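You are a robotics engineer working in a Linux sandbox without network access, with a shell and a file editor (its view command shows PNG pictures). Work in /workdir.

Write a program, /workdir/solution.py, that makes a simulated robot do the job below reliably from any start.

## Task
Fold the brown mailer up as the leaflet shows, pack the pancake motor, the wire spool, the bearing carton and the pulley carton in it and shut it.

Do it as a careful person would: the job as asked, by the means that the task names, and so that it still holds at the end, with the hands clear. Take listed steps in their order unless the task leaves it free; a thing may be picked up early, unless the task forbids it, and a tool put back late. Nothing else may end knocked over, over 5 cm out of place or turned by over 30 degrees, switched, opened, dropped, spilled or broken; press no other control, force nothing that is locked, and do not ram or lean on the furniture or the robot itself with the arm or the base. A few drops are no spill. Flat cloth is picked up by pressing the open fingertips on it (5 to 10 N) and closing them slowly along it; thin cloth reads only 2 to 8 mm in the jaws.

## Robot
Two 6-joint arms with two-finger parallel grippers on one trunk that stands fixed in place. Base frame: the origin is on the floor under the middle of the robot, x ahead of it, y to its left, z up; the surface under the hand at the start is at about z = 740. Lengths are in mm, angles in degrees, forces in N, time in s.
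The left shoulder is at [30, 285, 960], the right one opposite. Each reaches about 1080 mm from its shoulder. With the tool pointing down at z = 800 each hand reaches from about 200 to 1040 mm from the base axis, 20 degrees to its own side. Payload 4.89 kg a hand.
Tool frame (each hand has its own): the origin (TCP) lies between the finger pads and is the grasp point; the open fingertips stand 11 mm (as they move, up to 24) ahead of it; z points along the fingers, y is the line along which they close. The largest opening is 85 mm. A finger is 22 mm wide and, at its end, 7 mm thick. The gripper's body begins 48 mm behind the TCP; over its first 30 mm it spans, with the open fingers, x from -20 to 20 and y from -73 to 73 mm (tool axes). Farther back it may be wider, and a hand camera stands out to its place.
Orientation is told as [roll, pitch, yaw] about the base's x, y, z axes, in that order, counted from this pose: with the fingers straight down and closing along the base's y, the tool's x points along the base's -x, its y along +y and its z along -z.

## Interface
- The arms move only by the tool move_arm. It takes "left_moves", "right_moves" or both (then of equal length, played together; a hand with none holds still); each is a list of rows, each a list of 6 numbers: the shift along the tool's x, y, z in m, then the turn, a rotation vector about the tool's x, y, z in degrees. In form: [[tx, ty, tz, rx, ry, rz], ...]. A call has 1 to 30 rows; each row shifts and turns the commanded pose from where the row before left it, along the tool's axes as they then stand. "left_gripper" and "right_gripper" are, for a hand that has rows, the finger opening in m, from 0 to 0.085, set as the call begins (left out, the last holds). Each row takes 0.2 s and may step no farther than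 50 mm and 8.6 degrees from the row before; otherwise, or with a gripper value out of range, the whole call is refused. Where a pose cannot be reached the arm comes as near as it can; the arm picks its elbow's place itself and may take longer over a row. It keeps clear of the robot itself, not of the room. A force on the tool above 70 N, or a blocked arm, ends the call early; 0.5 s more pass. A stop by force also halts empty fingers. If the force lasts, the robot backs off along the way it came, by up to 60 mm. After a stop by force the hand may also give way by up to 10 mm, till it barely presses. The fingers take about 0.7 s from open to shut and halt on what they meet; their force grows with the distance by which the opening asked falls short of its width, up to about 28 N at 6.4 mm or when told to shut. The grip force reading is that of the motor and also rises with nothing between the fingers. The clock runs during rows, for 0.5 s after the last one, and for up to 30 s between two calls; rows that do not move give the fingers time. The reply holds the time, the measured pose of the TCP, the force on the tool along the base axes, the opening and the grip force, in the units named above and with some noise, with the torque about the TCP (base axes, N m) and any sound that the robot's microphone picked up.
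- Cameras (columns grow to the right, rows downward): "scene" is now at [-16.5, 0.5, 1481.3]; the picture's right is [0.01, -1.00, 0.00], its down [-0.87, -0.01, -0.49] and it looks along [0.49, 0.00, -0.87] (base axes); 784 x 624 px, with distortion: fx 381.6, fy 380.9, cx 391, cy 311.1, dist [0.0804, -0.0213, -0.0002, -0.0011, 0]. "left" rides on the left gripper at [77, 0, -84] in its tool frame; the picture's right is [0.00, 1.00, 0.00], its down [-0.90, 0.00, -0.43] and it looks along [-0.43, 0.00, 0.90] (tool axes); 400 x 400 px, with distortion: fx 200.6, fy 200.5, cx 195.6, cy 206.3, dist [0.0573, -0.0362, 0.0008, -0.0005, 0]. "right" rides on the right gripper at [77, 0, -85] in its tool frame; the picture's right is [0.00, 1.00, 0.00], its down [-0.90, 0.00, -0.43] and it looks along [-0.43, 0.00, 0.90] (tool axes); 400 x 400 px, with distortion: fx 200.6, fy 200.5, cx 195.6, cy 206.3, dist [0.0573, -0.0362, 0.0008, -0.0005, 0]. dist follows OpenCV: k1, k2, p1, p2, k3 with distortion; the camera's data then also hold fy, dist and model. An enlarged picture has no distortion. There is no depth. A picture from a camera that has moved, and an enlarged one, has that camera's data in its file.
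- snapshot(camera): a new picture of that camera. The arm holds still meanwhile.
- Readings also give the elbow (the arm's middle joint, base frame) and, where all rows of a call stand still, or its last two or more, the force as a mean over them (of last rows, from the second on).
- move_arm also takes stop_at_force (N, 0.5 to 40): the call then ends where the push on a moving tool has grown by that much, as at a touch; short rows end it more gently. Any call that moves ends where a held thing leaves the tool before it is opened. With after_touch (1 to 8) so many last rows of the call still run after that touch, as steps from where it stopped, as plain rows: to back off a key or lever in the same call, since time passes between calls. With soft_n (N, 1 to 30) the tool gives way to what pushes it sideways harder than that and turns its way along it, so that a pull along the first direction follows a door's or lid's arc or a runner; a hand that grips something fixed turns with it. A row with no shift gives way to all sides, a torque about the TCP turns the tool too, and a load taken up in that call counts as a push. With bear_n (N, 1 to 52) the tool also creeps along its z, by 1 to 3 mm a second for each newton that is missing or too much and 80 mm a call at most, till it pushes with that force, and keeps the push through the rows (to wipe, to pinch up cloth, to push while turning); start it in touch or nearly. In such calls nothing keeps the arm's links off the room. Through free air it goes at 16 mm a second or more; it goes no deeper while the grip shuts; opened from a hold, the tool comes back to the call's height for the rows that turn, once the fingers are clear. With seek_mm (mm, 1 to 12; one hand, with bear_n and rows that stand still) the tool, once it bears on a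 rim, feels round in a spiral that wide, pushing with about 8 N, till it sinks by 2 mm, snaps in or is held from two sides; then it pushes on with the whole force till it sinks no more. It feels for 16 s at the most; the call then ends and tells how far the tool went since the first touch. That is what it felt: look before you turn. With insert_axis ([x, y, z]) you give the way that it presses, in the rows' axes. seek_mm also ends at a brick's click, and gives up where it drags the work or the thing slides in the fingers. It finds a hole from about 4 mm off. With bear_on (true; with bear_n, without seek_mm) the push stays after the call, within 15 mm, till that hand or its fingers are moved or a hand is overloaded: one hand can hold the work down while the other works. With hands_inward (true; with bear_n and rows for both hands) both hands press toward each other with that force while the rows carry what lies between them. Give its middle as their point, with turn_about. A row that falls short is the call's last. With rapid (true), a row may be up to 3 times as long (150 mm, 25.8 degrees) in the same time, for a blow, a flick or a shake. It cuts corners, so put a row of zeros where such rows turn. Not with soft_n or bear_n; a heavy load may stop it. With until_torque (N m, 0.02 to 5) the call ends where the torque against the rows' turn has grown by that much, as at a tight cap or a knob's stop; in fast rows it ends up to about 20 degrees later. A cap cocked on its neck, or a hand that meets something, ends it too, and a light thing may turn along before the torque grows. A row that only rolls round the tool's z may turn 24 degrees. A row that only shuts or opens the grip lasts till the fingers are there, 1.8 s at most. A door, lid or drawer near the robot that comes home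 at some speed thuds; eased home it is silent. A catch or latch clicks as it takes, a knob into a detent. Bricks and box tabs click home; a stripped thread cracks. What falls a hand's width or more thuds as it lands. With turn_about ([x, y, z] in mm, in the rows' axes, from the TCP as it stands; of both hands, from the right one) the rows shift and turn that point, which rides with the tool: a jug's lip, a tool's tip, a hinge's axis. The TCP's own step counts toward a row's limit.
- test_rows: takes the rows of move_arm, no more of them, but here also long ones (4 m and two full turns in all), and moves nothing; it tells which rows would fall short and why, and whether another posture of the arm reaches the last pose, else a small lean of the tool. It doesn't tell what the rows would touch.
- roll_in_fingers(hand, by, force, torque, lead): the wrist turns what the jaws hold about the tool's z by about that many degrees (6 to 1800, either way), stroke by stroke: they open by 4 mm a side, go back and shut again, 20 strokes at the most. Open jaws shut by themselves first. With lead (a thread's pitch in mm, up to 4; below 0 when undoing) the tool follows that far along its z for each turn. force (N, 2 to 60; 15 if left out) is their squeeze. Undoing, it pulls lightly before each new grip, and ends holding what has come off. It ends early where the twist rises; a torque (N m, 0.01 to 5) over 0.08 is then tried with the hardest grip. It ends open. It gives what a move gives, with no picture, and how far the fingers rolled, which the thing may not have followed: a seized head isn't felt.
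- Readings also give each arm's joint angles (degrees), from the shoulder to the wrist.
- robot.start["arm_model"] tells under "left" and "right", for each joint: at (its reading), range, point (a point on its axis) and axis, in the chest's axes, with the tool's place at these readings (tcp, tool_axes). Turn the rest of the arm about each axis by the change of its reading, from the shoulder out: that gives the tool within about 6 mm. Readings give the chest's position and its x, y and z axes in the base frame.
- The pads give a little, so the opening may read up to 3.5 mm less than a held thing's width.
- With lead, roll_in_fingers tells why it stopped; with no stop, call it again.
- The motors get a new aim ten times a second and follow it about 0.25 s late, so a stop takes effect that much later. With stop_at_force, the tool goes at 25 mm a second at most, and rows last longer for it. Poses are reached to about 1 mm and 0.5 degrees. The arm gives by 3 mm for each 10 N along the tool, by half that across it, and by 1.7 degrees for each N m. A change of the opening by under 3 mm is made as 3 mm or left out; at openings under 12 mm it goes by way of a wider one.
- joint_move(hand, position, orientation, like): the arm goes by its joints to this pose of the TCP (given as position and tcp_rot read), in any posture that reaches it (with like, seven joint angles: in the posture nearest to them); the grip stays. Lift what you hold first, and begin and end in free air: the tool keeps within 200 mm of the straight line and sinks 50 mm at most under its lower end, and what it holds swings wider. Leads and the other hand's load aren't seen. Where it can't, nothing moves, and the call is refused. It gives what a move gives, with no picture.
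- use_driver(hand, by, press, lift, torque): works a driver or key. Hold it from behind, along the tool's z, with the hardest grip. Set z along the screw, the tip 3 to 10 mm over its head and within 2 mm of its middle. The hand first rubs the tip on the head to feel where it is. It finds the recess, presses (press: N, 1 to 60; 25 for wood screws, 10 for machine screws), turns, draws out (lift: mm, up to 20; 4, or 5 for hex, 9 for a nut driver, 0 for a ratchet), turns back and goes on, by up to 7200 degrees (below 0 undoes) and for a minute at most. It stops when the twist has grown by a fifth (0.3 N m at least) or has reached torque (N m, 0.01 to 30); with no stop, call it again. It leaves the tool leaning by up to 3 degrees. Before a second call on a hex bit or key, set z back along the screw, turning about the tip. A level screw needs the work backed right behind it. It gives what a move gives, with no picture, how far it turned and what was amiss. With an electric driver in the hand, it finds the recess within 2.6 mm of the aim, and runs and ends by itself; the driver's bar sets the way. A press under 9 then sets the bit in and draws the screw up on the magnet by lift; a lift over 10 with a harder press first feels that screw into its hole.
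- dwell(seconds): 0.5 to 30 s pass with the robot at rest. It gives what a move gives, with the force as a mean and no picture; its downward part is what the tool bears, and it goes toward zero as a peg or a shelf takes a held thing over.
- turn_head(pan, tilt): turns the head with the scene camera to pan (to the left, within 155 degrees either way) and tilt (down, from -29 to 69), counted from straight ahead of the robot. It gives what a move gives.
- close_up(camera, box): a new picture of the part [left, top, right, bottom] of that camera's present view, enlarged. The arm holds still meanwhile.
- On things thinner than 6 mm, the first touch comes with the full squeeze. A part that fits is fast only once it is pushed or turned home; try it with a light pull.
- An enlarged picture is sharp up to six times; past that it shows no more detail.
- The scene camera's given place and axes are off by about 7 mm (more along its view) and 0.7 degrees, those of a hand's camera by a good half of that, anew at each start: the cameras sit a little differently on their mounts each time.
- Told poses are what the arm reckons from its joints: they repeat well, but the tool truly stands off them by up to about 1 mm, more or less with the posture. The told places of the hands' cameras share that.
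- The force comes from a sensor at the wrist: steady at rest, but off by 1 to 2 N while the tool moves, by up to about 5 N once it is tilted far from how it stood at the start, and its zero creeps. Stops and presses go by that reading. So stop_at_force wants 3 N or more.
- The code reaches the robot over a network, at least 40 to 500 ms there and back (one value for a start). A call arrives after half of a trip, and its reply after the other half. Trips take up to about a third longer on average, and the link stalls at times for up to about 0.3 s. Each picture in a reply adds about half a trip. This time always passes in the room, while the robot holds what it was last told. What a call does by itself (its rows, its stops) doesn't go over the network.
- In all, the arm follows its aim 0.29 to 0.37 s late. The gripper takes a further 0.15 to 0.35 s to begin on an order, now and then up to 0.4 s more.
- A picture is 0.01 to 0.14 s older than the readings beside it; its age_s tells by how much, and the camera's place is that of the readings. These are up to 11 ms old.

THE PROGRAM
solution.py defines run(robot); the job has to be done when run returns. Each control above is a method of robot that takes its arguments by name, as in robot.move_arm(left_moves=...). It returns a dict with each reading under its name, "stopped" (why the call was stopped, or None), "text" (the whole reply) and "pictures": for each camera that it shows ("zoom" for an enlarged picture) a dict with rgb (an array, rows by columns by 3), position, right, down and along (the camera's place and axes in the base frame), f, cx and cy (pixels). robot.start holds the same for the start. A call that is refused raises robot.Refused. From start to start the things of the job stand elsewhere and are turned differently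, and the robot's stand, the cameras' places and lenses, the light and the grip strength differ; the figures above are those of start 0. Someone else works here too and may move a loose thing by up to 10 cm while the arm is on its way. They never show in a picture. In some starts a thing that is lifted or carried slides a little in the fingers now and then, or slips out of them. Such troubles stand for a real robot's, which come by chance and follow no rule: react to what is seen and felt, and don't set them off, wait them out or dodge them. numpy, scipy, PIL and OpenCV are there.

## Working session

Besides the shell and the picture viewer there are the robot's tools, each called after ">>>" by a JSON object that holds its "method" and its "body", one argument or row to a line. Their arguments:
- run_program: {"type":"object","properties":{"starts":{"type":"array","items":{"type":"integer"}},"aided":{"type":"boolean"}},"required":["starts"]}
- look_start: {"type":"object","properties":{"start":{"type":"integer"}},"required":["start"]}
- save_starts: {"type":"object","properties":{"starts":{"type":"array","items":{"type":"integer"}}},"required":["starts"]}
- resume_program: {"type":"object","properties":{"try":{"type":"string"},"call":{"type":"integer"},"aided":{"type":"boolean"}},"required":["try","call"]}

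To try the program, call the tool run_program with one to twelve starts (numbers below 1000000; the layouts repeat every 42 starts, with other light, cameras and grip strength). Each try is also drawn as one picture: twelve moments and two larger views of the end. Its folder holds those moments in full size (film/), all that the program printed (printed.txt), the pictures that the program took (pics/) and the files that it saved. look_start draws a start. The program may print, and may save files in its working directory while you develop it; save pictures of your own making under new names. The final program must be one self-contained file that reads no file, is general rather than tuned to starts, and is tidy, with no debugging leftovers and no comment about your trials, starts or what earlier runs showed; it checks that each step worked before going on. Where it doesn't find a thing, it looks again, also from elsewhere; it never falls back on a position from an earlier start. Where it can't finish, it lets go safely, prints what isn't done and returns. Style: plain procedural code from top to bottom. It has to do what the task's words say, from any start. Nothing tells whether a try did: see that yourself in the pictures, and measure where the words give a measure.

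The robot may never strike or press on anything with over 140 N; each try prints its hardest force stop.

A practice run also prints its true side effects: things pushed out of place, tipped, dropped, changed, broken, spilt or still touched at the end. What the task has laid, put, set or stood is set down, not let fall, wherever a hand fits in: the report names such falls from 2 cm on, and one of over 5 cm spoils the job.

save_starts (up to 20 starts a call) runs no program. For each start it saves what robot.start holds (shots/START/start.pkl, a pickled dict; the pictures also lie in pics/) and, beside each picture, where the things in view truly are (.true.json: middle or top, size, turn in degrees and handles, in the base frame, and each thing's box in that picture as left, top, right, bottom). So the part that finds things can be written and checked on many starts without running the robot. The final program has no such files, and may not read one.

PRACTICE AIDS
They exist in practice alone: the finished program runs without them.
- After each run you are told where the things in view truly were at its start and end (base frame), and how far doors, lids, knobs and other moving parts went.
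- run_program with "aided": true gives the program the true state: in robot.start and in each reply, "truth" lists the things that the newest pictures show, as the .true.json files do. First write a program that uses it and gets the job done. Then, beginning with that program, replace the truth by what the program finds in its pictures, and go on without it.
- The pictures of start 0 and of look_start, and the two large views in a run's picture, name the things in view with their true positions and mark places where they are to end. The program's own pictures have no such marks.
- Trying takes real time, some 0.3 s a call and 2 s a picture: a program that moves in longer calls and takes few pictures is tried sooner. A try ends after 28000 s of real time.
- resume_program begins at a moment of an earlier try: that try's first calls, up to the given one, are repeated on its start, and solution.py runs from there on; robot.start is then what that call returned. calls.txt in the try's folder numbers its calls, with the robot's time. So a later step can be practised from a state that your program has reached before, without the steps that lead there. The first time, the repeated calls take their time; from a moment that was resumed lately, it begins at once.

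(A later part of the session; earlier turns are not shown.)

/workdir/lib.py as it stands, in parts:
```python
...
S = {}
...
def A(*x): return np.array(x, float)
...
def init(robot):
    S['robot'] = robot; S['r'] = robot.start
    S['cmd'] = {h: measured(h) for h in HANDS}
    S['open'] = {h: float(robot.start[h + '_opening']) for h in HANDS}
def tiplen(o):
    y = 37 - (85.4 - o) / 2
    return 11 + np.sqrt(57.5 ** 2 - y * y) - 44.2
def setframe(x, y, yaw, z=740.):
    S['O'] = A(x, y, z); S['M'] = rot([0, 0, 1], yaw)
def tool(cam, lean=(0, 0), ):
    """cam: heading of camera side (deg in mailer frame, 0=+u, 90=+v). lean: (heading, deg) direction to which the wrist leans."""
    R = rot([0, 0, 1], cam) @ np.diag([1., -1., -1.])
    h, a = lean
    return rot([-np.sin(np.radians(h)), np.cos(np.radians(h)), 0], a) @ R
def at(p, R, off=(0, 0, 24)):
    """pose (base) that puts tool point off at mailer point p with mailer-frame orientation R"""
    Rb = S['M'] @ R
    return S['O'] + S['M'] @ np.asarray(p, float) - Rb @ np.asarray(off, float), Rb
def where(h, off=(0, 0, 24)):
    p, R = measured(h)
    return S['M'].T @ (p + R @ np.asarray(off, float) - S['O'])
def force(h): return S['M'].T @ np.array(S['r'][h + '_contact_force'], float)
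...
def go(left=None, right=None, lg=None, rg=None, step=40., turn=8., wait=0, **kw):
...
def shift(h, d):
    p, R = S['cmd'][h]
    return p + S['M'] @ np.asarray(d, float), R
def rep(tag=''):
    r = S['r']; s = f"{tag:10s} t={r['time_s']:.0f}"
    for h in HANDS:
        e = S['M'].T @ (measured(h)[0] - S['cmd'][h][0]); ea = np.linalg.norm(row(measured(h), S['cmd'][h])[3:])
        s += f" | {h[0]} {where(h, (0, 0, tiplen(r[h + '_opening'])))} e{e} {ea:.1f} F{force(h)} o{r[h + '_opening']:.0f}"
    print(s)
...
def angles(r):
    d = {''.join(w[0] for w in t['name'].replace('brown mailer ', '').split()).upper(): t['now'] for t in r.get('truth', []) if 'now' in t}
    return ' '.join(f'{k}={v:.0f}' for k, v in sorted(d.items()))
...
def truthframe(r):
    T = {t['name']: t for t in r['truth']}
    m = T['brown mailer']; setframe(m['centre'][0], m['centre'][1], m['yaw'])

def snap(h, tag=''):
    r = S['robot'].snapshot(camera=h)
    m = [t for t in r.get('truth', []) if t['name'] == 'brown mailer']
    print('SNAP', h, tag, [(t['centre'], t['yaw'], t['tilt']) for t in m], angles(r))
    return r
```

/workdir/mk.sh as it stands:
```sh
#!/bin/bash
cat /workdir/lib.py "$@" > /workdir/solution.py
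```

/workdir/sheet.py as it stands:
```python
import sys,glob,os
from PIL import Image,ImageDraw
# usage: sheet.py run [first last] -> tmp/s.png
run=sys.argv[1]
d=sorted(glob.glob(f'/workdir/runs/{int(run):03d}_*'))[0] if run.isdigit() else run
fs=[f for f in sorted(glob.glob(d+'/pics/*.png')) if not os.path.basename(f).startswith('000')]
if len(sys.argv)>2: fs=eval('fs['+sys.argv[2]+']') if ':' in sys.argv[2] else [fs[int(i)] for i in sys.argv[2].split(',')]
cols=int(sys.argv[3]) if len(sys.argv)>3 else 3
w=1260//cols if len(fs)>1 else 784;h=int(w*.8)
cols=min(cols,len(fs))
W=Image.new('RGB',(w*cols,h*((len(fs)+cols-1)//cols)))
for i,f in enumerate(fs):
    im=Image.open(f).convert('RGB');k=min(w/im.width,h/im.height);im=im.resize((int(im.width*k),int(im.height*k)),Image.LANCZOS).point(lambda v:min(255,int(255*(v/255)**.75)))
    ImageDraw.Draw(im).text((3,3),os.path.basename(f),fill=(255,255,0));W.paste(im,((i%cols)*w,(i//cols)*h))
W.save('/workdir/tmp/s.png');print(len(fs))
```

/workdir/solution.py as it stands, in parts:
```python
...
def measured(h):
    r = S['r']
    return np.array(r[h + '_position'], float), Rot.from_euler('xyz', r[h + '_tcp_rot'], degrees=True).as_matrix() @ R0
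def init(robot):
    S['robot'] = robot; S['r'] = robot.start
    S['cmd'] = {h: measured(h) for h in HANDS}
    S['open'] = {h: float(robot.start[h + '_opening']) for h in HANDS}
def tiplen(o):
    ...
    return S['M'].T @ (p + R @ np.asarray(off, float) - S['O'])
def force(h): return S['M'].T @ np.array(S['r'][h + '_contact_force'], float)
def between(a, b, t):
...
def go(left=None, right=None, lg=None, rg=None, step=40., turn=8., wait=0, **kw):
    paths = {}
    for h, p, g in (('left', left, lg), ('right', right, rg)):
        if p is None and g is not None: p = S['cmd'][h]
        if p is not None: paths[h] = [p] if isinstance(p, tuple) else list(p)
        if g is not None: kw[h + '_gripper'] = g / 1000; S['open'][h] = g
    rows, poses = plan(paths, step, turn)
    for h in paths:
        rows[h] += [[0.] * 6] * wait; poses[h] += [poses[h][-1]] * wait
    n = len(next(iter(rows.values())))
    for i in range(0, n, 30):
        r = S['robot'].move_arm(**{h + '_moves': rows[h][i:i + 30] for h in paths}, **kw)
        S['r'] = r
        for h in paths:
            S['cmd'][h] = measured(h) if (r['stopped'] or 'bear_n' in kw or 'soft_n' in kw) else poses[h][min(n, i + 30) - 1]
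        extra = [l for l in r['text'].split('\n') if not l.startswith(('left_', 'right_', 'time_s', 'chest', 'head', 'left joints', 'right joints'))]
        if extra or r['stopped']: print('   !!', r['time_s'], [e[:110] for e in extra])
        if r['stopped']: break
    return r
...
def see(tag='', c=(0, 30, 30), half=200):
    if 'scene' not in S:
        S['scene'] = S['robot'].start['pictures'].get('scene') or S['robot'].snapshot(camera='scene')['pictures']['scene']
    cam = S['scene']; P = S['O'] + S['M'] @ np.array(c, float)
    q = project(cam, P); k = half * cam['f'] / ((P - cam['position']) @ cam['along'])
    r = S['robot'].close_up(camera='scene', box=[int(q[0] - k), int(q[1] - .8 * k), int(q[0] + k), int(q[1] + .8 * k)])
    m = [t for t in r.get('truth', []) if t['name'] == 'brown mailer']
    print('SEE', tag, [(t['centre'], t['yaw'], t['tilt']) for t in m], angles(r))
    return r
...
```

View /workdir/tmp/s.png

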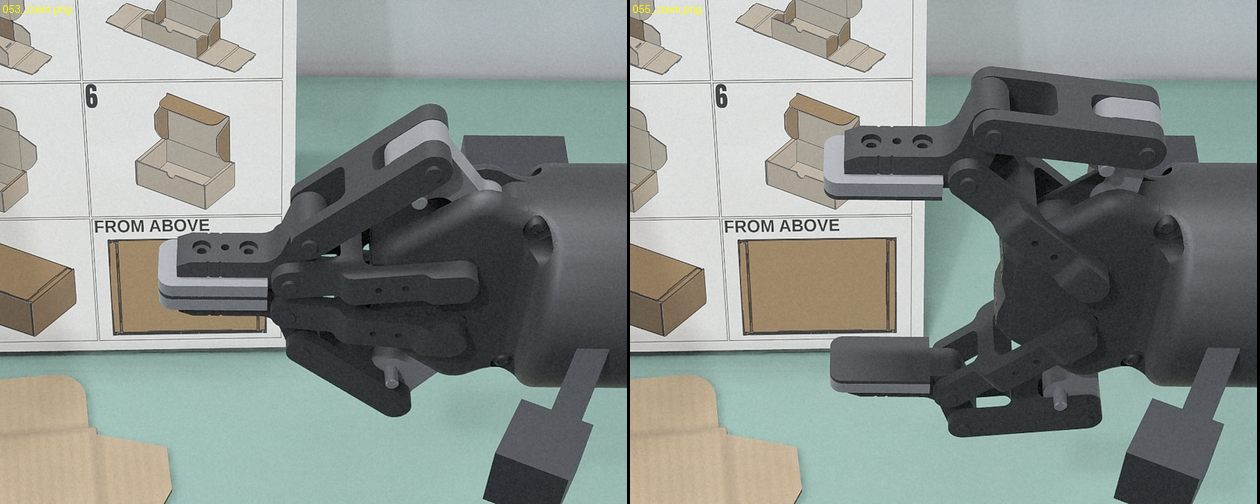

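```bash
cd /workdir; cat > e4.py <<'E'
def trial(tag,R,off,g,pre,low=-1.0,top=20):
    go(right=at((25,-125,25),R,off),rg=g)
    go(right=[at((25,-120,5),R,off),at((25,-117,low),R,off)],step=4)
    go(right=at((25,-114.3+pre,low+0.5),R,off), step=2); print(tag,'F',force('right'),where('right',off))
    p0=A(25,-114.3+pre,low+.5)
    for a in (3,6,8,10,13,16,20):
        go(right=at(p0+A(0,58*(1-np.cos(np.radians(a))),58*np.sin(np.radians(a))),R,off),step=4); print('  ',a,force('right'),where('right',off)[1:])
        if force('right')[1]>-1.5: return False
    return True
def run(robot):
    global robot_; robot_=robot
    init(robot); truthframe(robot.start); setframe(360,152,-82.8)
    RL = tool(90,(90,20)); RR = tool(-90)
    go(left=[at((0,35,150),RL,(-11,0,11))], right=[at((25,-140,150),RR)], lg=85, rg=0)
    go(left=[at((0,35,10),RL,(11,0,11))], right=[at((25,-132,25),RR)])
    go(left=[at((0,35,-9),RL,(11,0,11))],step=3); rep('press')
    for t in [('pad',tool(0,(-90,4)),(0,42.5,11),85,6),('x side',tool(-90),(-11,0,24),0,7)]:
        if trial(*t): break
        go(right=shift('right',(0,-12,10)))
    snap('right')
    R=t[1];off=t[2]
    if t[0]=='pad':
        for a in (30,45,60):
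            go(right=at(A(25,-114.3+2,0)+A(0,58*(1-np.cos(np.radians(a))),58*np.sin(np.radians(a))-3),R,off),step=4); print('  ',a,force('right'),where('right',off)[1:])
        snap('right')
E
./mk.sh e4.py
```

```text
(no output)
```

>>> {"method": "run_program", "body": {
  "starts": [0],
  "aided": true
}}

```text
start 0: the program ran to its end; ended at 29 s after 18 calls; force stops 0; side effects: mailer is still touched; picture: runs/007_start0/film.png
truly, at the start (base frame, mm): brown mailer middle [360.0, 152.0, 741.0], turned -83.0 degrees; pancake motor middle [409.0, -132.0, 764.0], turned -97.0 degrees; brown mailer inside top [364.0, 153.0, 743.0], turned -83.0 degrees; wire spool middle [400.0, -207.0, 758.0], turned -97.0 degrees; bearing carton middle [326.0, -122.0, 758.0], turned -97.0 degrees; pulley carton middle [317.0, -197.0, 759.0], turned -97.0 degrees; mailer leaflet middle [758.0, 172.0, 873.0], turned -88.0 degrees; brown mailer tuck flap middle [607.0, 184.0, 741.0], turned to -0.0 degrees (shut 90.0, open 0.0); brown mailer lid middle [528.0, 174.0, 741.0], turned to -0.0 degrees (shut 90.0, open 0.0); brown mailer right lid wing middle [542.0, 71.0, 741.0], turned to 0.0 degrees (shut 90.0, open 0.0); brown mailer left lid wing middle [516.0, 276.0, 741.0], turned to 0.0 degrees (shut 90.0, open 0.0); brown mailer back wall middle [445.0, 163.0, 741.0], turned to -0.0 degrees (shut 90.0, open 0.0); brown mailer right back ear middle [458.0, 49.0, 741.0], turned to 0.0 degrees (shut 90.0, open 0.0); brown mailer left back ear middle [429.0, 277.0, 741.0], turned to 0.0 degrees (shut 90.0, open 0.0); brown mailer right outer wall middle [375.0, 31.0, 741.0], turned to -0.0 degrees (shut 90.0, open 0.0); brown mailer left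 outer wall middle [344.0, 274.0, 741.0], turned to -0.0 degrees (shut 90.0, open 0.0)
truly, at the end (base frame, mm): brown mailer middle [364.0, 152.0, 741.0], turned -82.0 degrees; pancake motor middle [409.0, -132.0, 764.0], turned -97.0 degrees; brown mailer inside top [368.0, 152.0, 743.0], turned -82.0 degrees; wire spool middle [400.0, -207.0, 758.0], turned -97.0 degrees; bearing carton middle [326.0, -122.0, 758.0], turned -97.0 degrees; pulley carton middle [317.0, -197.0, 759.0], turned -97.0 degrees; brown mailer back wall middle [449.0, 163.0, 742.0], turned to 0.1 degrees (shut 90.0, open 0.0); brown mailer front wall middle [280.0, 140.0, 743.0], turned to 2.1 degrees (shut 90.0, open 0.0); brown mailer right front ear middle [296.0, 27.0, 743.0], turned to -0.0 degrees (shut 90.0, open 0.0); brown mailer right outer wall middle [381.0, 30.0, 742.0], turned to 0.1 degrees (shut 90.0, open 0.0); brown mailer right back ear middle [463.0, 49.0, 742.0], turned to 0.2 degrees (shut 90.0, open 0.0); brown mailer left outer wall middle [348.0, 273.0, 742.0], turned to 0.7 degrees (shut 90.0, open 0.0); brown mailer left back ear middle [432.0, 277.0, 742.0], turned to 0.0 degrees (shut 90.0, open 0.0); brown mailer lid middle [532.0, 175.0, 742.0], turned to -0.1 degrees (shut 90.0, open 0.0); brown mailer right wall top middle [385.0, -2.0, 742.0], turned to -0.0 degrees (shut 90.0, open 0.0); brown mailer left front ear middle [265.0, 254.0, 742.0], turned to 0.0 degrees (shut 90.0, open 0.0)
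truly, parts that move: brown mailer tuck flap turns from 90 (shut) to 0 (open) degrees: -0 at the start, -0 to -0 on the way, -0 at the end; brown mailer lid turns from 90 (shut) to 0 (open) degrees: -0 at the start, -0.1 to -0 on the way, -0.1 at the end; brown mailer right lid wing turns from 90 (shut) to 0 (open) degrees: 0 at the start, 0 to 0 on the way, 0 at the end; brown mailer left lid wing turns from 90 (shut) to 0 (open) degrees: 0 at the start, 0 to 0 on the way, 0 at the end; brown mailer back wall turns from 90 (shut) to 0 (open) degrees: -0 at the start, -0 to 0.1 on the way, 0.1 at the end; brown mailer right back ear turns from 90 (shut) to 0 (open) degrees: 0 at the start, 0 to 0.2 on the way, 0.2 at the end; brown mailer left back ear turns from 90 (shut) to 0 (open) degrees: 0 at the start, 0 to 0 on the way, 0 at the end; brown mailer right outer wall turns from 90 (shut) to 0 (open) degrees: -0 at the start, -0 to 0.1 on the way, 0.1 at the end
press      t=9 | l [ 0.7 25.1  6. ] e[ 0.7  0.2 11. ] 0.4 F[-3.7 -9.4 35.1] o86 | r [  24.6 -132.5   26.2] e[-0.4 -0.4  1.2] 0.2 F[0.4 0.6 0. ] o0
pad F [  2.6 -10.4   2.1] [  25.7 -112.2    0.7]
   3 [ 2.2 -9.6  0. ] [-111.7    2.4]
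   6 [ 1.9 -9.1 -0.6] [-111.6    5.4]
   8 [ 2.8 -6.6 -1.8] [-111.2    7.6]
   10 [ 2.1 -8.9 -1.6] [-110.7    9.6]
   13 [ 1.2 -8.3 -2.3] [-110.    12.4]
   16 [ 1.2 -8.  -2.4] [-109.4   15.1]
   20 [ 1.4 -7.7 -1.8] [-108.1   18.9]
SNAP right  [([362.0, 152.0, 741.0], -82.0, 0)] BW=0 FW=18 L=-0 LBE=0 LFE=0 LOW=0 RBE=0 RFE=0 ROW=0 RWT=-0
   30 [ 0.9 -0.4 -0.4] [-104.3   27. ]
   45 [ 0.3 -5.6 -4.5] [-97.4  36.3]
   60 [ -0.8 -16.5 -13.5] [-89.8  41.1]
SNAP right  [([364.0, 152.0, 741.0], -82.0, 0)] BW=0 FW=2 L=-0 LBE=0 LFE=0 LOW=1 RBE=0 RFE=-0 ROW=0 RWT=-0
```

```bash
cd /workdir; cat > e5.py <<'E'
def arc(a,r,t=0,u=25):
    a=np.radians(a); return A(u,-56.5-r*np.cos(a)-t*np.sin(a),1.5+r*np.sin(a)-t*np.cos(a))
def ang():
    r=S['robot'].close_up(camera='right',box=[100,100,300,300]); return angles(r)
def run(robot):
    init(robot); truthframe(robot.start); setframe(360,152,-82.8)
    RL = tool(90,(90,30)); RR = tool(-90)
    go(left=[at((0,48,150),RL,(-11,0,11))], right=[at((25,-140,150),RR)], lg=85, rg=60)
    R=tool(0,(-90,4.5)); off=(0,30,tiplen(60))
    go(left=[at((0,48,10),RL,(-11,0,11))], right=[at((25,-125,25),R,off)])
    go(left=[at((0,48,-7),RL,(-11,0,11))],right=[at((25,-120,5),R,off),at((25,-117,-1),R,off)],step=4); rep('press')
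    go(right=at((25,-109,-.5),R,off), step=2); rep('pre')
    for a in (10,20,30,40,50):
        go(right=[at(arc(b,52.5,2),R,off) for b in (a-5,a)],step=5); print('  ',a,force('right'),where('right',off)[1:])
    print(ang())
    go(right=shift('right',(0,-12,8))); print('rel',ang())
    R=tool(-90,(-90,20)); off=(-11,0,24)
    go(right=shift('right',(0,-20,50)))
    go(right=at((25,-135,60),R,off),rg=0)
    go(right=at((25,-125,11),R,off))
    last=20
    for top in (70,90,110,130,150,170):
        go(right=[at(arc(b,48,1.5),R,off) for b in range(last,top+1,10)],step=10); print(top,force('right'),ang())
        last=max(20,top-60)
        go(right=[at(arc(b,48,1.5),R,off) for b in range(top,last-1,-10)],step=10); print('   rel',force('right'),ang())
        if top in (90,170):
            robot.dwell(seconds=15); print('   15s',ang())
E
./mk.sh e5.py
```

```text
(no output)
```

>>> {"method": "run_program", "body": {
  "starts": [0],
  "aided": true
}}

```text
start 0: the program ran to its end; ended at 90 s after 43 calls; force stops 0; side effects: mailer back is still touched; mailer front is still touched; picture: runs/008_start0/film.png
truly, at the start (base frame, mm): brown mailer middle [360.0, 152.0, 741.0], turned -83.0 degrees; pancake motor middle [409.0, -132.0, 764.0], turned -97.0 degrees; brown mailer inside top [364.0, 153.0, 743.0], turned -83.0 degrees; wire spool middle [400.0, -207.0, 758.0], turned -97.0 degrees; bearing carton middle [326.0, -122.0, 758.0], turned -97.0 degrees; pulley carton middle [317.0, -197.0, 759.0], turned -97.0 degrees; mailer leaflet middle [758.0, 172.0, 873.0], turned -88.0 degrees; brown mailer tuck flap middle [607.0, 184.0, 741.0], turned to -0.0 degrees (shut 90.0, open 0.0); brown mailer lid middle [528.0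, 174.0, 741.0], turned to -0.0 degrees (shut 90.0, open 0.0); brown mailer right lid wing middle [542.0, 71.0, 741.0], turned to 0.0 degrees (shut 90.0, open 0.0); brown mailer left lid wing middle [516.0, 276.0, 741.0], turned to 0.0 degrees (shut 90.0, open 0.0); brown mailer back wall middle [445.0, 163.0, 741.0], turned to -0.0 degrees (shut 90.0, open 0.0); brown mailer right back ear middle [458.0, 49.0, 741.0], turned to 0.0 degrees (shut 90.0, open 0.0); brown mailer left back ear middle [429.0, 277.0, 741.0], turned to 0.0 degrees (shut 90.0, open 0.0); brown mailer right outer wall middle [375.0, 31.0, 741.0], turned to -0.0 degrees (shut 90.0, open 0.0); brown mailer left outer wall middle [344.0, 274.0, 741.0], turned to -0.0 degrees (shut 90.0, open 0.0)
truly, at the end (base frame, mm): brown mailer middle [373.0, 153.0, 773.0], turned -83.0 degrees; pancake motor middle [409.0, -132.0, 764.0], turned -97.0 degrees; brown mailer inside top [377.0, 154.0, 772.0], turned -83.0 degrees; wire spool middle [400.0, -207.0, 758.0], turned -97.0 degrees; bearing carton middle [326.0, -122.0, 758.0], turned -97.0 degrees; pulley carton middle [317.0, -197.0, 759.0], turned -97.0 degrees; brown mailer back wall middle [448.0, 163.0, 741.0], turned to 33.7 degrees (shut 90.0, open 0.0); brown mailer front wall middle [314.0, 146.0, 830.0], turned to 31.1 degrees (shut 90.0, open 0.0); brown mailer right front ear middle [329.0, 32.0, 829.0], turned to -0.9 degrees (shut 90.0, open 0.0); brown mailer lid middle [531.0, 174.0, 742.0], turned to 0.0 degrees (shut 90.0, open 0.0); brown mailer right back ear middle [461.0, 49.0, 742.0], turned to 0.9 degrees (shut 90.0, open 0.0); brown mailer left back ear middle [432.0, 277.0, 742.0], turned to 1.2 degrees (shut 90.0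, open 0.0); brown mailer right outer wall middle [390.0, 32.0, 775.0], turned to 5.6 degrees (shut 90.0, open 0.0); brown mailer left outer wall middle [358.0, 275.0, 775.0], turned to 5.5 degrees (shut 90.0, open 0.0); brown mailer left front ear middle [300.0, 260.0, 829.0], turned to 0.5 degrees (shut 90.0, open 0.0); brown mailer right lid wing middle [545.0, 71.0, 742.0], turned to 0.2 degrees (shut 90.0, open 0.0)
truly, parts that move: brown mailer tuck flap turns from 90 (shut) to 0 (open) degrees: -0 at the start, -0 to -0 on the way, -0 at the end; brown mailer lid turns from 90 (shut) to 0 (open) degrees: -0 at the start, -0 to -0 on the way, 0 at the end; brown mailer right lid wing turns from 90 (shut) to 0 (open) degrees: 0 at the start, 0 to 0.2 on the way, 0.2 at the end; brown mailer left lid wing turns from 90 (shut) to 0 (open) degrees: 0 at the start, 0 to 0.1 on the way, 0.1 at the end; brown mailer back wall turns from 90 (shut) to 0 (open) degrees: -0 at the start, -0 to 41 on the way, 33.7 at the end; brown mailer right back ear turns from 90 (shut) to 0 (open) degrees: 0 at the start, 0 to 1 on the way, 0.9 at the end; brown mailer left back ear turns from 90 (shut) to 0 (open) degrees: 0 at the start, 0 to 1.8 on the way, 1.2 at the end; brown mailer right outer wall turns from 90 (shut) to 0 (open) degrees: -0 at the start, -0 to 5.7 on the way, 5.6 at the end
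press      t=12 | l [ 0.6 57.2  7.6] e[ 0.6 -0.6 19.7] 0.2 F[ -5.1 -14.2  62.6] o86 | r [ 24.4 -86.7   2.8] e[-0.6  0.5  1.4] 0.4 F[ 1.1 -0.9  2.3] o60
pre        t=14 | l [ 0.6 57.3  7.6] e[ 0.6 -0.5 19.7] 0.2 F[ -4.8 -13.3  62.4] o86 | r [ 25.  -82.    2.9] e[-0.  -2.7  0.5] 0.6 F[  1.5 -10.6   2.9] o62
   10 [ 0.9 -9.2 -0.4] [-111.9    8.3]
   20 [  0.3 -12.2  -0.1] [-110.6   17.3]
   30 [  0.7 -16.9   1.8] [-108.    26.4]
   40 [  3.3 -20.6   3.8] [-105.1   35. ]
   50 [ 1.6 -8.9  2.5] [-95.1  41.3]
BW=1 FW=43 L=0 LBE=1 LFE=-0 LOW=1 RBE=0 RFE=-0 RLW=0 ROW=1
rel BW=2 FW=17 L=0 LBE=1 LFE=-0 LOW=1 RBE=0 RFE=-0 RLW=0 ROW=1
70 [ 1.6 -4.4  0.3] BW=14 FW=40 L=0 LBE=1 LFE=-0 LOW=3 RBE=0 RFE=-0 RLW=0 ROW=3
   rel [ 0.8 -0.9  0.1] BW=4 FW=21 L=0 LBE=1 LFE=-0 LOW=2 RBE=0 RFE=-0 RLW=0 ROW=2
90 [-0.2 -6.2  1. ] BW=16 FW=51 L=0 LBE=1 LFE=-0 LOW=2 RBE=1 RFE=-1 RLW=0 ROW=3
   rel [ 1.5  0.3 -0.2] BW=5 FW=25 L=0 LBE=1 LFE=0 LOW=2 RBE=1 RFE=-1 RLW=0 ROW=2
   15s BW=5 FW=25 L=0 LBE=1 LFE=0 LOW=2 RBE=1 RFE=-1 RLW=0 ROW=2
110 [-0.5 -5.6  0.3] BW=26 FW=50 L=0 LBE=1 LFE=-0 LOW=3 RBE=1 RFE=-1 RLW=0 ROW=4
   rel [1.2 0.  0.2] BW=12 FW=28 L=0 LBE=1 LFE=1 LOW=3 RBE=1 RFE=-1 RLW=0 ROW=3
130 [ 1.8 -6.1  1.8] BW=34 FW=45 L=0 LBE=1 LFE=0 LOW=3 RBE=1 RFE=-1 ROW=5 RWT=-0
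   rel [ 1.2  0.  -0.3] BW=19 FW=30 L=0 LBE=1 LFE=1 LOW=4 RBE=1 RFE=-1 RLW=0 ROW=4
150 [ 0.5 -4.3  1.1] BW=39 FW=39 L=0 LBE=1 LFE=1 LOW=3 RBE=1 RFE=-1 ROW=5 RWT=-0
   rel [ 0.7 -0.5 -0.9] BW=27 FW=32 L=0 LBE=2 LFE=1 LOW=5 RBE=1 RFE=-1 RLW=0 ROW=5
170 [ 1.9 -2.9  0.8] BW=41 FW=34 L=0 LBE=1 LOW=5 RBE=1 RFE=-1 RLW=0 ROW=6 RWT=-0
   rel [ 1.3 -0.6 -1.2] BW=34 FW=31 L=0 LBE=1 LFE=0 LOW=6 RBE=1 RFE=-1 RLW=0 ROW=6
   15s BW=34 FW=31 L=0 LBE=1 LFE=0 LOW=6 RBE=1 RFE=-1 RLW=0 ROW=6
```

```bash
cd /workdir
cat > lib.py <<'E'
import numpy as np
from scipy.spatial.transform import Rotation as Rot
np.set_printoptions(suppress=True, precision=1, linewidth=200)
HANDS = ('left', 'right')
S = {}


def vec(*x):
    return np.array(x, float)


def rz(deg):
    return Rot.from_euler('z', deg, degrees=True).as_matrix()


def cs(deg):
    return vec(np.cos(np.radians(deg)), np.sin(np.radians(deg)))


def attitude(p):
    """Tool axes of a pose (x, y, z, heading of the camera side, lean to x, lean to y)."""
    return Rot.from_rotvec([-p[5], p[4], 0], degrees=True).as_matrix() @ rz(p[3]) @ np.diag([1., -1., -1.])


def measured(hand, near=None):
    r = S['reply']
    R = Rot.from_euler('xyz', r[hand + '_tcp_rot'], degrees=True).as_matrix() @ np.diag([-1., 1., -1.])
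    up = -R[:, 2]
    lean = up[:2] / max(np.hypot(*up[:2]), 1e-9) * np.degrees(np.arccos(np.clip(up[2], -1, 1)))
    x = Rot.from_rotvec([lean[1], -lean[0], 0], degrees=True).apply(R[:, 0])
    near = S['cmd'][hand][3] if near is None else near
    heading = near + (np.degrees(np.arctan2(x[1], x[0])) - near + 180) % 360 - 180
    return vec(*r[hand + '_position'], heading, *lean)


def init(robot):
    S.update(robot=robot, reply=robot.start, frame=vec(0, 0, 740, -90))
    S['cmd'] = {h: measured(h, -180) for h in HANDS}
    S['open'] = {h: float(robot.start[h + '_opening']) for h in HANDS}


def tip(opening):
    """How far the fingertips stand ahead of the TCP."""
    return np.sqrt(57.5 ** 2 - (opening / 2 - 5.7) ** 2) - 33.2


def world(p):
    return S['frame'][:3] + np.asarray(p, float) @ rz(S['frame'][3]).T


def local(p):
    return (np.asarray(p, float) - S['frame'][:3]) @ rz(S['frame'][3])


def at(point, cam, lean=(0, 0), off=(0, 0, 24)):
    """Pose that puts the tool point `off` at a point of the mailer frame."""
    yaw = S['frame'][3]
    pose = vec(0, 0, 0, cam + yaw, *(cs(lean[0] + yaw) * lean[1]))
    pose[:3] = world(point) - attitude(pose) @ vec(*off)
    return pose


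def where(hand, off=(0, 0, 24)):
    p = measured(hand)
    return local(p[:3] + attitude(p) @ vec(*off))


def force(hand):
    return vec(*S['reply'][hand + '_contact_force']) @ rz(S['frame'][3])


def shifted(hand, d):
    return S['cmd'][hand] + vec(*(rz(S['frame'][3]) @ vec(*d)), 0, 0, 0)


def row(a, b):
    Ra = attitude(a)
    return [*map(float, Ra.T @ (b[:3] - a[:3]) / 1000), *map(float, Rot.from_matrix(Ra.T @ attitude(b)).as_rotvec(degrees=True))]


def go(paths, grip=None, step=45., wait=0, **options):
    grip = grip or {}
    paths = {h: np.atleast_2d(paths.get(h, S['cmd'][h])) for h in HANDS if h in paths or h in grip}
    poses = {h: [S['cmd'][h]] for h in paths}
    for i in range(max(map(len, paths.values()))):
        legs = {h: (poses[h][-1], p[min(i, len(p) - 1)]) for h, p in paths.items()}
        n = max(max(np.linalg.norm((b - a)[:3]) / step, np.linalg.norm((b - a)[3:]) / 8.2) for a, b in legs.values())
        n = max(1, int(np.ceil(n - 1e-6)))
        for h, (a, b) in legs.items():
            poses[h] += [a + (b - a) * k / n for k in range(1, n + 1)]
    for h in poses:
        poses[h] += poses[h][-1:] * wait
    for h, opening in grip.items():
        options[h + '_gripper'] = opening / 1000
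        S['open'][h] = opening
    for i in range(0, len(poses[h]) - 1, 30):
        part = {h: p[i:i + 31] for h, p in poses.items()}
        r = S['reply'] = S['robot'].move_arm(**{h + '_moves': [row(a, b) for a, b in zip(p, p[1:])] for h, p in part.items()}, **options)
        extra = [l for l in r['text'].split('\n') if not l.startswith(('left_', 'right_', 'time_s', 'chest', 'head', 'left joints', 'right joints'))]
        if extra: print('   !!', r['time_s'], [e[:130] for e in extra])
        if r['stopped']:
            S['cmd'] = {h: measured(h) for h in HANDS}
            return False
        S['cmd'].update({h: p[-1] for h, p in part.items()})
    return True


def project(c, P):
    P = np.asarray(P, float) - c['position']
    x, y = P @ c['right'] / (P @ c['along']), P @ c['down'] / (P @ c['along'])
    if 'dist' in c:
        k1, k2, p1, p2, k3 = c['dist']; r2 = x * x + y * y; g = 1 + k1 * r2 + k2 * r2 ** 2 + k3 * r2 ** 3
        x, y = x * g + 2 * p1 * x * y + p2 * (r2 + 2 * x * x), y * g + p1 * (r2 + 2 * y * y) + 2 * p2 * x * y
    return np.stack([x * c['f'] + c['cx'], y * c.get('fy', c['f']) + c['cy']], -1)

# ---- dev helpers
import pickle
def rep(tag='', hands=HANDS):
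    r = S['reply']; s = f"{tag} t={r['time_s']:.0f}"
    for h in hands:
        e = np.linalg.norm((measured(h) - S['cmd'][h])[:3])
        s += f" |{h[0]} {where(h, (0, 0, tip(r[h + '_opening'])))} e{e:.1f} F{force(h)} o{r[h + '_opening']:.0f}"
    print(s)
def angles(r):
    d = {''.join(w[0] for w in t['name'].replace('brown mailer ', '').split()).upper(): t['now'] for t in r.get('truth', []) if 'now' in t}
    m = [t for t in r.get('truth', []) if t['name'] == 'brown mailer']
    s = f"M{local(m[0]['centre'])} {m[0]['yaw']:.0f}/{m[0]['tilt']} " if m else ''
    return s + ' '.join(f'{k}={v:.0f}' for k, v in sorted(d.items()) if abs(v) > 1.5)
def see(tag='', c=(0, 30, 30), half=200):
    if 'scene' not in S:
        S['scene'] = {k: v for k, v in (S['robot'].start['pictures'].get('scene') or S['robot'].snapshot(camera='scene')['pictures']['scene']).items() if k != 'rgb'}
    cam = S['scene']; P = world(c)
    q = project(cam, P); k = half * cam['f'] / ((P - cam['position']) @ cam['along'])
    r = S['robot'].close_up(camera='scene', box=[int(q[0] - k), int(q[1] - .8 * k), int(q[0] + k), int(q[1] + .8 * k)])
    print('SEE', tag, angles(r)); return r
def snap(h, tag=''):
    r = S['robot'].snapshot(camera=h); print('SNAP', h[0], tag, angles(r)); return r
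def truthframe(r):
    T = {t['name']: t for t in r['truth']}
    if 'brown mailer' not in T: print('no mailer truth'); return
    m = T['brown mailer']; S['frame'] = vec(m['centre'][0], m['centre'][1], 740, m['yaw'])
def mark(name):
    st = {k: v for k, v in S.items() if k not in ('robot', 'reply')}
    pickle.dump((S['reply']['time_s'], st), open(f'mark_{name}.pkl', 'wb'))
def steps(robot, seq):
    init(robot)
    names = [n for n, f in seq]; i = 0
    if RESUME:
        S.update(pickle.loads(RESUME[1])[1]); i = names.index(RESUME[0])
    for n, f in seq[i:]:
        go({'left': S['cmd']['left']}); mark(n); print('==', n)
        f()
E
cat > mk.py <<'E'
#!/usr/bin/env python3
"""mk.py file.py [run mark] : builds solution.py; with run+mark prints the resume call"""
import sys,glob,pickle,re
src=open('/workdir/lib.py').read()+'\n'+''.join(open('/workdir/'+f).read()+'\n' for f in sys.argv[1].split(','))
res='RESUME = None\n'
if len(sys.argv)>2:
    d=glob.glob(f'/workdir/runs/{int(sys.argv[2]):03d}_*')[0]
    b=open(f'{d}/mark_{sys.argv[3]}.pkl','rb').read();t=pickle.loads(b)[0]
    L=[l.split() for l in open(d+'/calls.txt') if l[0].isdigit()]
    c=min((l for l in L if l[3]=='move_arm'),key=lambda l:abs(float(l[1])-t))
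    print('resume',d.split('/')[-1],'call',c[0],'t',t,c[1])
    res=f'RESUME = ({sys.argv[3]!r}, {b!r})\n'
open('/workdir/solution.py','w').write(res+src)
E
chmod +x mk.py
cat > mock.py <<'E'
"""Kinematic stand-in: checks joint limits, reach and arm-arm clearance of solution.py"""
import numpy as np,pickle,sys,json,os
from scipy.spatial.transform import Rotation as Rot
IDX=[0,1,3,4,5,6]
class Arm:
    def __init__(s,m):
        s.q0=np.array(m['at'])[IDX];s.rng=np.array(m['range'])[IDX];s.P=np.array(m['point'])[IDX]+[0,0,960];s.A=np.array(m['axis'])[IDX];s.A/=np.linalg.norm(s.A,axis=1)[:,None]
        s.t=np.array(m['tcp'])+[0,0,960];s.R=Rot.from_matrix(np.array(m['tool_axes']).T).as_matrix();s.q=s.q0.copy()
    def fk(s,q):
        R=np.eye(3);t=np.zeros(3);P=[];A=[]
        for i in range(6):
            P.append(R@s.P[i]+t);A.append(R@s.A[i])
            Q=Rot.from_rotvec(s.A[i]*np.radians(q[i]-s.q0[i])).as_matrix();t=t+R@(s.P[i]-Q@s.P[i]);R=R@Q
        return R@s.t+t,R@s.R,np.array(P),np.array(A)
    def ik(s,p,R):
        for k in range(25):
            t,Q,P,A=s.fk(s.q);e=np.r_[p-t,200*Rot.from_matrix(R@Q.T).as_rotvec()]
            if np.linalg.norm(e)<.2:break
            J=np.r_[np.cross(A,t-P).T,200*A.T];s.q=s.q+np.degrees(J.T@np.linalg.solve(J@J.T+25*np.eye(6),e))
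        return np.linalg.norm(e)
    def spheres(s,o):
        t,R,P,A=s.fk(s.q);out=[]
        def cap(a,b,r,n):
            for k in np.linspace(0,1,max(2,int(np.linalg.norm(b-a)/r*1.5))):out.append((*(a+(b-a)*k),r,n))
        cap(P[1],P[2]+A[1]*((P[1]-P[2])@A[1]),60,0);cap(P[2],P[3],48,1)
        d=(P[4]-P[3])/np.linalg.norm(P[4]-P[3]);cap(P[3]-d*20,P[4],45,2)
        w=P[5]-R[:,2]*100;d=(w-P[4])/100;cap(P[4]-d*20,w,45,3);cap(w-R[:,2]*20,t-R[:,2]*100,42,4)
        cap(t+R@[77,-5,-95],t+R@[77,5,-95],28,5)
        tp=np.sqrt(57.5**2-(o/2-5.7)**2)-33.2
        for g in(-1,1):
            for x in(-5,5):cap(t+R@[x,g*(o/2+5),tp-6],t+R@[x,g*(o/2+7),tp-40],7,6)
            cap(t+R@[0,g*(o/2+20),tp-50],t+R@[0,g*(50+o/8),-64-o/10+o/3.5],15,6);cap(t+R@[0,g*(o/2+7),tp-48],t+R@[0,g*15,-80],19,6)
        return np.array(out)
NAMES=['upper','fore','w1','w2','body','cam','finger']
class Robot:
    class Refused(Exception):pass
    def __init__(s,n=0):
        s.start=pickle.load(open(f'/workdir/shots/{n}/start.pkl','rb'));s.start['truth']=json.load(open(f'/workdir/shots/{n}/pics/000_scene.true.json'))['things']
        s.arm={h:Arm(s.start['arm_model'][h]) for h in('left','right')};s.cmd={h:a.fk(a.q)[:2] for h,a in s.arm.items()};s.o={'left':85,'right':85};s.t=0;s.n=0;s.check=None
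    def reply(s):
        r={'stopped':None,'text':'time_s','time_s':s.t,'pictures':s.start['pictures'],'truth':[]}
        for h,a in s.arm.items():
            p,R=s.cmd[h];r[h+'_position']=list(p);r[h+'_tcp_rot']=list(Rot.from_matrix(R@np.diag([-1,1,-1])).as_euler('xyz',degrees=True));r[h+'_contact_force']=[0,0,0];r[h+'_torque']=[0,0,0];r[h+'_opening']=s.o[h];r[h+'_grasp_force']=0
            r[h+'_joint angles']=list(np.insert(a.q,2,0))
        return r
    def move_arm(s,**k):
        s.n+=1;bad={};n=len(k.get('left_moves') or k['right_moves'])
        for h in s.arm:
            if h+'_gripper' in k:s.o[h]=k[h+'_gripper']*1000
        near=(1e9,)
        for i in range(n):
            for h,a in s.arm.items():
                if h+'_moves' not in k:continue
                w=np.array(k[h+'_moves'][i]);p,R=s.cmd[h]
                assert np.linalg.norm(w[:3])<=.05 and np.linalg.norm(w[3:])<=8.6,w
                s.cmd[h]=p+R@w[:3]*1000,R@Rot.from_rotvec(w[3:],degrees=True).as_matrix()
                q=a.q.copy();e=a.ik(*s.cmd[h])
                if e>1:bad[h+' reach']=round(e)
                if np.abs(a.q-q).max()>25:bad[h+' fast']=round(np.abs(a.q-q).max())
                for j in range(6):
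                    if not a.rng[j,0]+4<a.q[j]<a.rng[j,1]-4:bad[f'{h} j{j}']=round(a.q[j])
                if not 15<abs(a.q[4])<165:bad[h+' wrist singular']=round(a.q[4])
            L,Q=(s.arm[h].spheres(s.o[h]) for h in('left','right'))
            D=np.linalg.norm(L[:,None,:3]-Q[None,:,:3],axis=2)-L[:,None,3]-Q[None,:,3];a,b=np.unravel_index(D.argmin(),D.shape)
            near=min(near,(round(D.min()),NAMES[int(L[a,4])],NAMES[int(Q[b,4])],i))
            for h,Z in(('left',L),('right',Q)):
                z=Z[Z[:,4]<6];m=(z[:,2]-z[:,3]-740).min()
                if m<10:bad[h+' table']=round(m)
                z=Z[Z[:,4]>0];m=(np.hypot(z[:,0],z[:,1])-z[:,3]-60).min()
                if m<15:bad[h+' trunk']=round(m)
                a=Z[Z[:,4]==0];b=Z[Z[:,4]>=3];m=(np.linalg.norm(a[:,None,:3]-b[None,:,:3],axis=2)-a[:,None,3]-b[None,:,3]).min()
                if m<15:bad[h+' self']=round(m)
                z=Z[(Z[:,2]-Z[:,3]<1005)&(Z[:,1]>-60)&(Z[:,1]<420)]
                if len(z):
                    m=((650+(np.minimum(z[:,2],1005)-740)*.45-z[:,0])*.91-z[:,3]).min()
                    if m<10:bad[h+' leaflet']=round(m)
        if near[0]<20:bad['arms']=near
        s.t+=n*.2+.8
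        if bad:print('   MOCK call',s.n,'t',round(s.t),bad)
        return s.reply()
    def dwell(s,seconds):s.t+=seconds;return s.reply()
    def snapshot(s,**k):return s.reply()
    close_up=snapshot
if __name__=='__main__':
    src=open('/workdir/solution.py').read();os.chdir('/workdir/tmp');g={};exec(src,g);g['RESUME']=None
    for n in('rep','see','snap'):g[n]=lambda *a,**k:{'truth':[]}
    g['MOCK']=True
    r=Robot(int(sys.argv[1]) if len(sys.argv)>1 else 0);g['run'](r);print('total time',round(r.t),'calls',r.n)
E
python3 - <<'E'
import json,numpy as np
c=json.load(open('/workdir/runs/002_start0/pics/002_zoom.json'))
for (u,v),z in (((136,580),741),((762,570),741),((27,62),1005),((767,56),1005)):
    d=np.array(c['along'])+np.array(c['right'])*(u-c['cx'])/c['f']+np.array(c['down'])*(v-c['cy'])/c['f'];print(np.array(c['position'])+d*(z-c['position'][2])/d[2])
E
cat > f1.py <<'E'
MOCK=False
L,R='left','right'
def press(hand,point,cam,lean,opening,depth=8,above=90):
    off=(11 if cs(cam)@cs(lean[0])>0 else -11,0,tip(opening)) if lean[1] else (0,0,tip(opening))
    p=vec(*point)
    go({hand:at(p+(0,0,above),cam,lean,off)},{hand:opening})
    go({hand:at(p+(0,0,6),cam,lean,off)})
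    go({hand:at(p-(0,0,depth),cam,lean,off)},step=5)
def s_drag():
    truthframe(S['robot'].start)
    press(L,(0,0,3),-180,(0,0),70,4); rep('drag',[L])
    S['frame']=vec(335,205,740,-90)
    go({L:at((0,0,-1),-180,(0,0),(0,0,tip(70)))},step=10); rep('dragged',[L])
    go({L:shifted(L,(0,0,150))})
    truthframe(see('dragged')); print(S['frame'])
def arc(hinge,out,a,r,t=0,side=0):
    """point at radius r, angle a over the table, t behind the card's middle"""
    c,s=cs(a); o=cs(out)
    return vec(*(vec(*hinge)+o*(r*c+t*s)+cs(out+90)*side),1.5+r*s-t*c)
def lift(hand,hinge,out,length,cam,top=50,pre=3.5,opening=60):
    lean=(out,4.5); off=(0,opening/2*np.sign(cs(cam-90)@cs(out)),tip(opening))
    P=lambda a,r,t=2:at(arc(hinge,out,a,r,t),cam,lean,off)
    go({hand:P(0,length+8,-70)},{hand:opening})
    go({hand:P(0,length+8,-5)})
    go({hand:[P(0,length+3,2.5),P(0,length-pre,2.3)]},step=3)
    r=length-pre; a=0
    while True:
        f=force(hand); N=f[:2]@cs(out)*cs(a)[0]+f[2]*cs(a)[1]; T=f[:2]@cs(out)*cs(a)[1]-f[2]*cs(a)[0]
        print('  lift',a,'r',round(r,1),'N',round(N,1),'T',round(T,1))
        if a>=top: break
        r+=np.clip((N-10)/3.5,-1.5,1.5); a+=10
        go({hand:[P(a-5,r),P(a,r)]},step=5)
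    go({hand:[P(a,length+8),shifted(hand,(*(cs(out)*25),40))]})
def s_front():
    press(L,(0,15,3),-258,(102,25),85,8); rep('hold',[L])
    lift(R,(28,-56.5),-90,58,0); snap(R)
    cam=-90;lean=(-90,15);off=(-11,0,24)
    go({R:at((28,-135,70),cam,lean,off)},{R:0}); go({R:at((28,-125,10),cam,lean,off)})
    for last,top in ((15,90),(55,118)):
        go({R:[at(arc((28,-56.5),-90,b,46,1.5),cam,lean,off) for b in np.linspace(last,top,8)]},step=12); rep(top); snap(R)
        go({R:at(arc((28,-56.5),-90,top-40,50,1.5),cam,lean,off)}); snap(R,'rel')
    go({R:shifted(R,(0,-20,100)),L:shifted(L,(0,0,100))}); see()
def run(robot):
    steps(robot,[('drag',s_drag),('front',s_front),('end',lambda:0)])
E
./mk.py f1.py; python3 mock.py
```

```text
[646.42774976 390.22193146 741.        ]
[658.68160353 -27.52702542 741.        ]
[ 785.89367969  387.33741049 1005.        ]
[ 794.9695037   -23.48942657 1005.        ]
== drag
no mailer truth
[335. 205. 740. -90.]
== front
  lift 0 r 54.5 N 0.0 T 0.0
  lift 10 r 53.0 N 0.0 T 0.0
  lift 20 r 51.5 N 0.0 T 0.0
  lift 30 r 50.0 N 0.0 T 0.0
   MOCK call 17 t 29 {'arms': (17, 'body', 'finger', 1)}
  lift 40 r 48.5 N 0.0 T 0.0
   MOCK call 18 t 30 {'arms': (12, 'body', 'finger', 1)}
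  lift 50 r 47.0 N 0.0 T 0.0
   MOCK call 20 t 34 {'right trunk': -1, 'arms': (2, 'upper', 'body', 11)}
   MOCK call 21 t 35 {'right trunk': 6, 'arms': (10, 'upper', 'body', 0)}
   MOCK call 22 t 38 {'right trunk': 15}
== end
total time 45 calls 27
```

```bash
cd /workdir; sed -i 's/-z\[:,3\]-60).min()/-z[:,3]-45).min()/' mock.py; cat > f1.py <<'E'
MOCK=False
L,R='left','right'
def press(hand,point,cam,lean,opening,depth=8,above=90):
    off=(11 if cs(cam)@cs(lean[0])>0 else -11,0,tip(opening)) if lean[1] else (0,0,tip(opening))
    p=vec(*point)
    go({hand:at(p+(0,0,above),cam,lean,off)},{hand:opening})
    go({hand:at(p+(0,0,8),cam,lean,off)})
    go({hand:at(p-(0,0,depth),cam,lean,off)},step=5)
def park(*hands):
    go({h:shifted(h,(0,0,max(0,150-where(h)[2]))) for h in hands})
    go({h:at(*{L:((-230,0,230),-180),R:((260,0,230),0)}[h]) for h in hands})
def s_drag():
    truthframe(S['robot'].start)
    press(L,(0,0,3),-180,(0,0),70,4); rep('drag',[L])
    S['frame']=vec(335,205,740,-90)
    go({L:at((0,0,-1),-180,(0,0),(0,0,tip(70)))},step=10); rep('dragged',[L])
    park(L)
    truthframe(see('dragged')); print(S['frame'])
def arc(hinge,out,a,r,t=0,side=0):
    """point at radius r, angle a over the table, t behind the card's middle"""
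    c,s=cs(a); o=cs(out)
    return vec(*(vec(*hinge)+o*(r*c+t*s)+cs(out+90)*side),1.5+r*s-t*c)
def lift(hand,hinge,out,length,cam,top=50,pre=3.5,opening=60,want=10):
    lean=(out,4.5); off=(0,opening/2*np.sign(cs(cam-90)@cs(out)),tip(opening))
    P=lambda a,r,t=2:at(arc(hinge,out,a,r,t),cam,lean,off)
    go({hand:P(0,length+8,-70)},{hand:opening})
    go({hand:P(0,length+8,-5)})
    go({hand:[P(0,length+3,2.5),P(0,length-pre,2.3)]},step=3)
    r=length-pre; a=0; log=[]
    while True:
        f=force(hand); N=f[:2]@cs(out)*cs(a)[0]+f[2]*cs(a)[1]; T=f[:2]@cs(out)*cs(a)[1]-f[2]*cs(a)[0]
        log.append(f'{a}:r{r:.1f} N{N:.1f} T{T:.1f}')
        if a>=top: break
        r+=np.clip((N-want)/3.5,-1.5,1.5); a+=10
        go({hand:[P(a-5,r),P(a,r)]},step=5)
    print(' lift',' | '.join(log))
    go({hand:[P(a,length+8),P(a,length+8)+vec(*(cs(out+S['frame'][3])*25),20,0,0,0)]})
def s_front():
    press(L,(0,15,3),-255,(105,25),85,8); rep('hold',[L])
    lift(R,(28,-56.5),-90,58,0); snap(R)
    park(L,R)
def s_tuck():
    truthframe(see('front'))
    press(R,(0,-15,3),-60,(-60,30),70,9); rep('hold',[R])
    lift(L,(0,224),90,52,-180,pre=2.5,want=8); snap(L)
def s_lid():
    cam=-180; lean=(90,4.5); off=(0,-7,24)
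    go({L:at((0,290,50),cam,lean,off)},{L:0},wait=2)
    go({L:at((0,280,8),cam,lean,off)})
    for seg in ([(272,9),(269,22),(262,45)],[(245,80),(220,115),(190,145)],[(150,173),(110,188),(60,195)],[(20,188)]):
        go({L:[at((0,v,w),cam,lean,off) for v,w in seg]},step=20); rep('',[L]); see(seg[-1],(0,80,80),220)
    go({L:[at((0,100,215),cam,lean,off),at((0,200,235),cam,lean,off)]},step=30); see('rel',(0,80,80),220)
def run(robot):
    steps(robot,[('drag',s_drag),('front',s_front),('tuck',s_tuck),('lid',s_lid),('end',lambda:0)])
E
./mk.py f1.py; python3 mock.py | grep -v lift
```

```text
== drag
no mailer truth
[335. 205. 740. -90.]
== front
   MOCK call 18 t 31 {'arms': (17, 'body', 'finger', 1)}
   MOCK call 19 t 32 {'arms': (13, 'body', 'finger', 1)}
== tuck
no mailer truth
== lid
   MOCK call 37 t 60 {'left leaflet': 4}
   MOCK call 38 t 61 {'left leaflet': -4}
   MOCK call 39 t 62 {'left leaflet': 4}
== end
total time 72 calls 44
```

```bash
cd /workdir; python3 - <<'E'
s=open('f1.py').read()
s=s.replace("cam=-180; lean=(90,4.5); off=(0,-7,24)","cam=-90; lean=(90,0); off=(11,0,24)").replace("vec(335,205,740,-90)","vec(328,205,740,-90)")
s=s.replace("press(L,(0,15,3),-255","press(L,(0,18,3),-255")
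open('f1.py','w').write(s)
E
./mk.py f1.py; python3 mock.py | grep -v lift
```

```text
== drag
no mailer truth
[328. 205. 740. -90.]
== front
   MOCK call 19 t 32 {'arms': (15, 'body', 'finger', 1)}
== tuck
no mailer truth
== lid
== end
total time 74 calls 44
```

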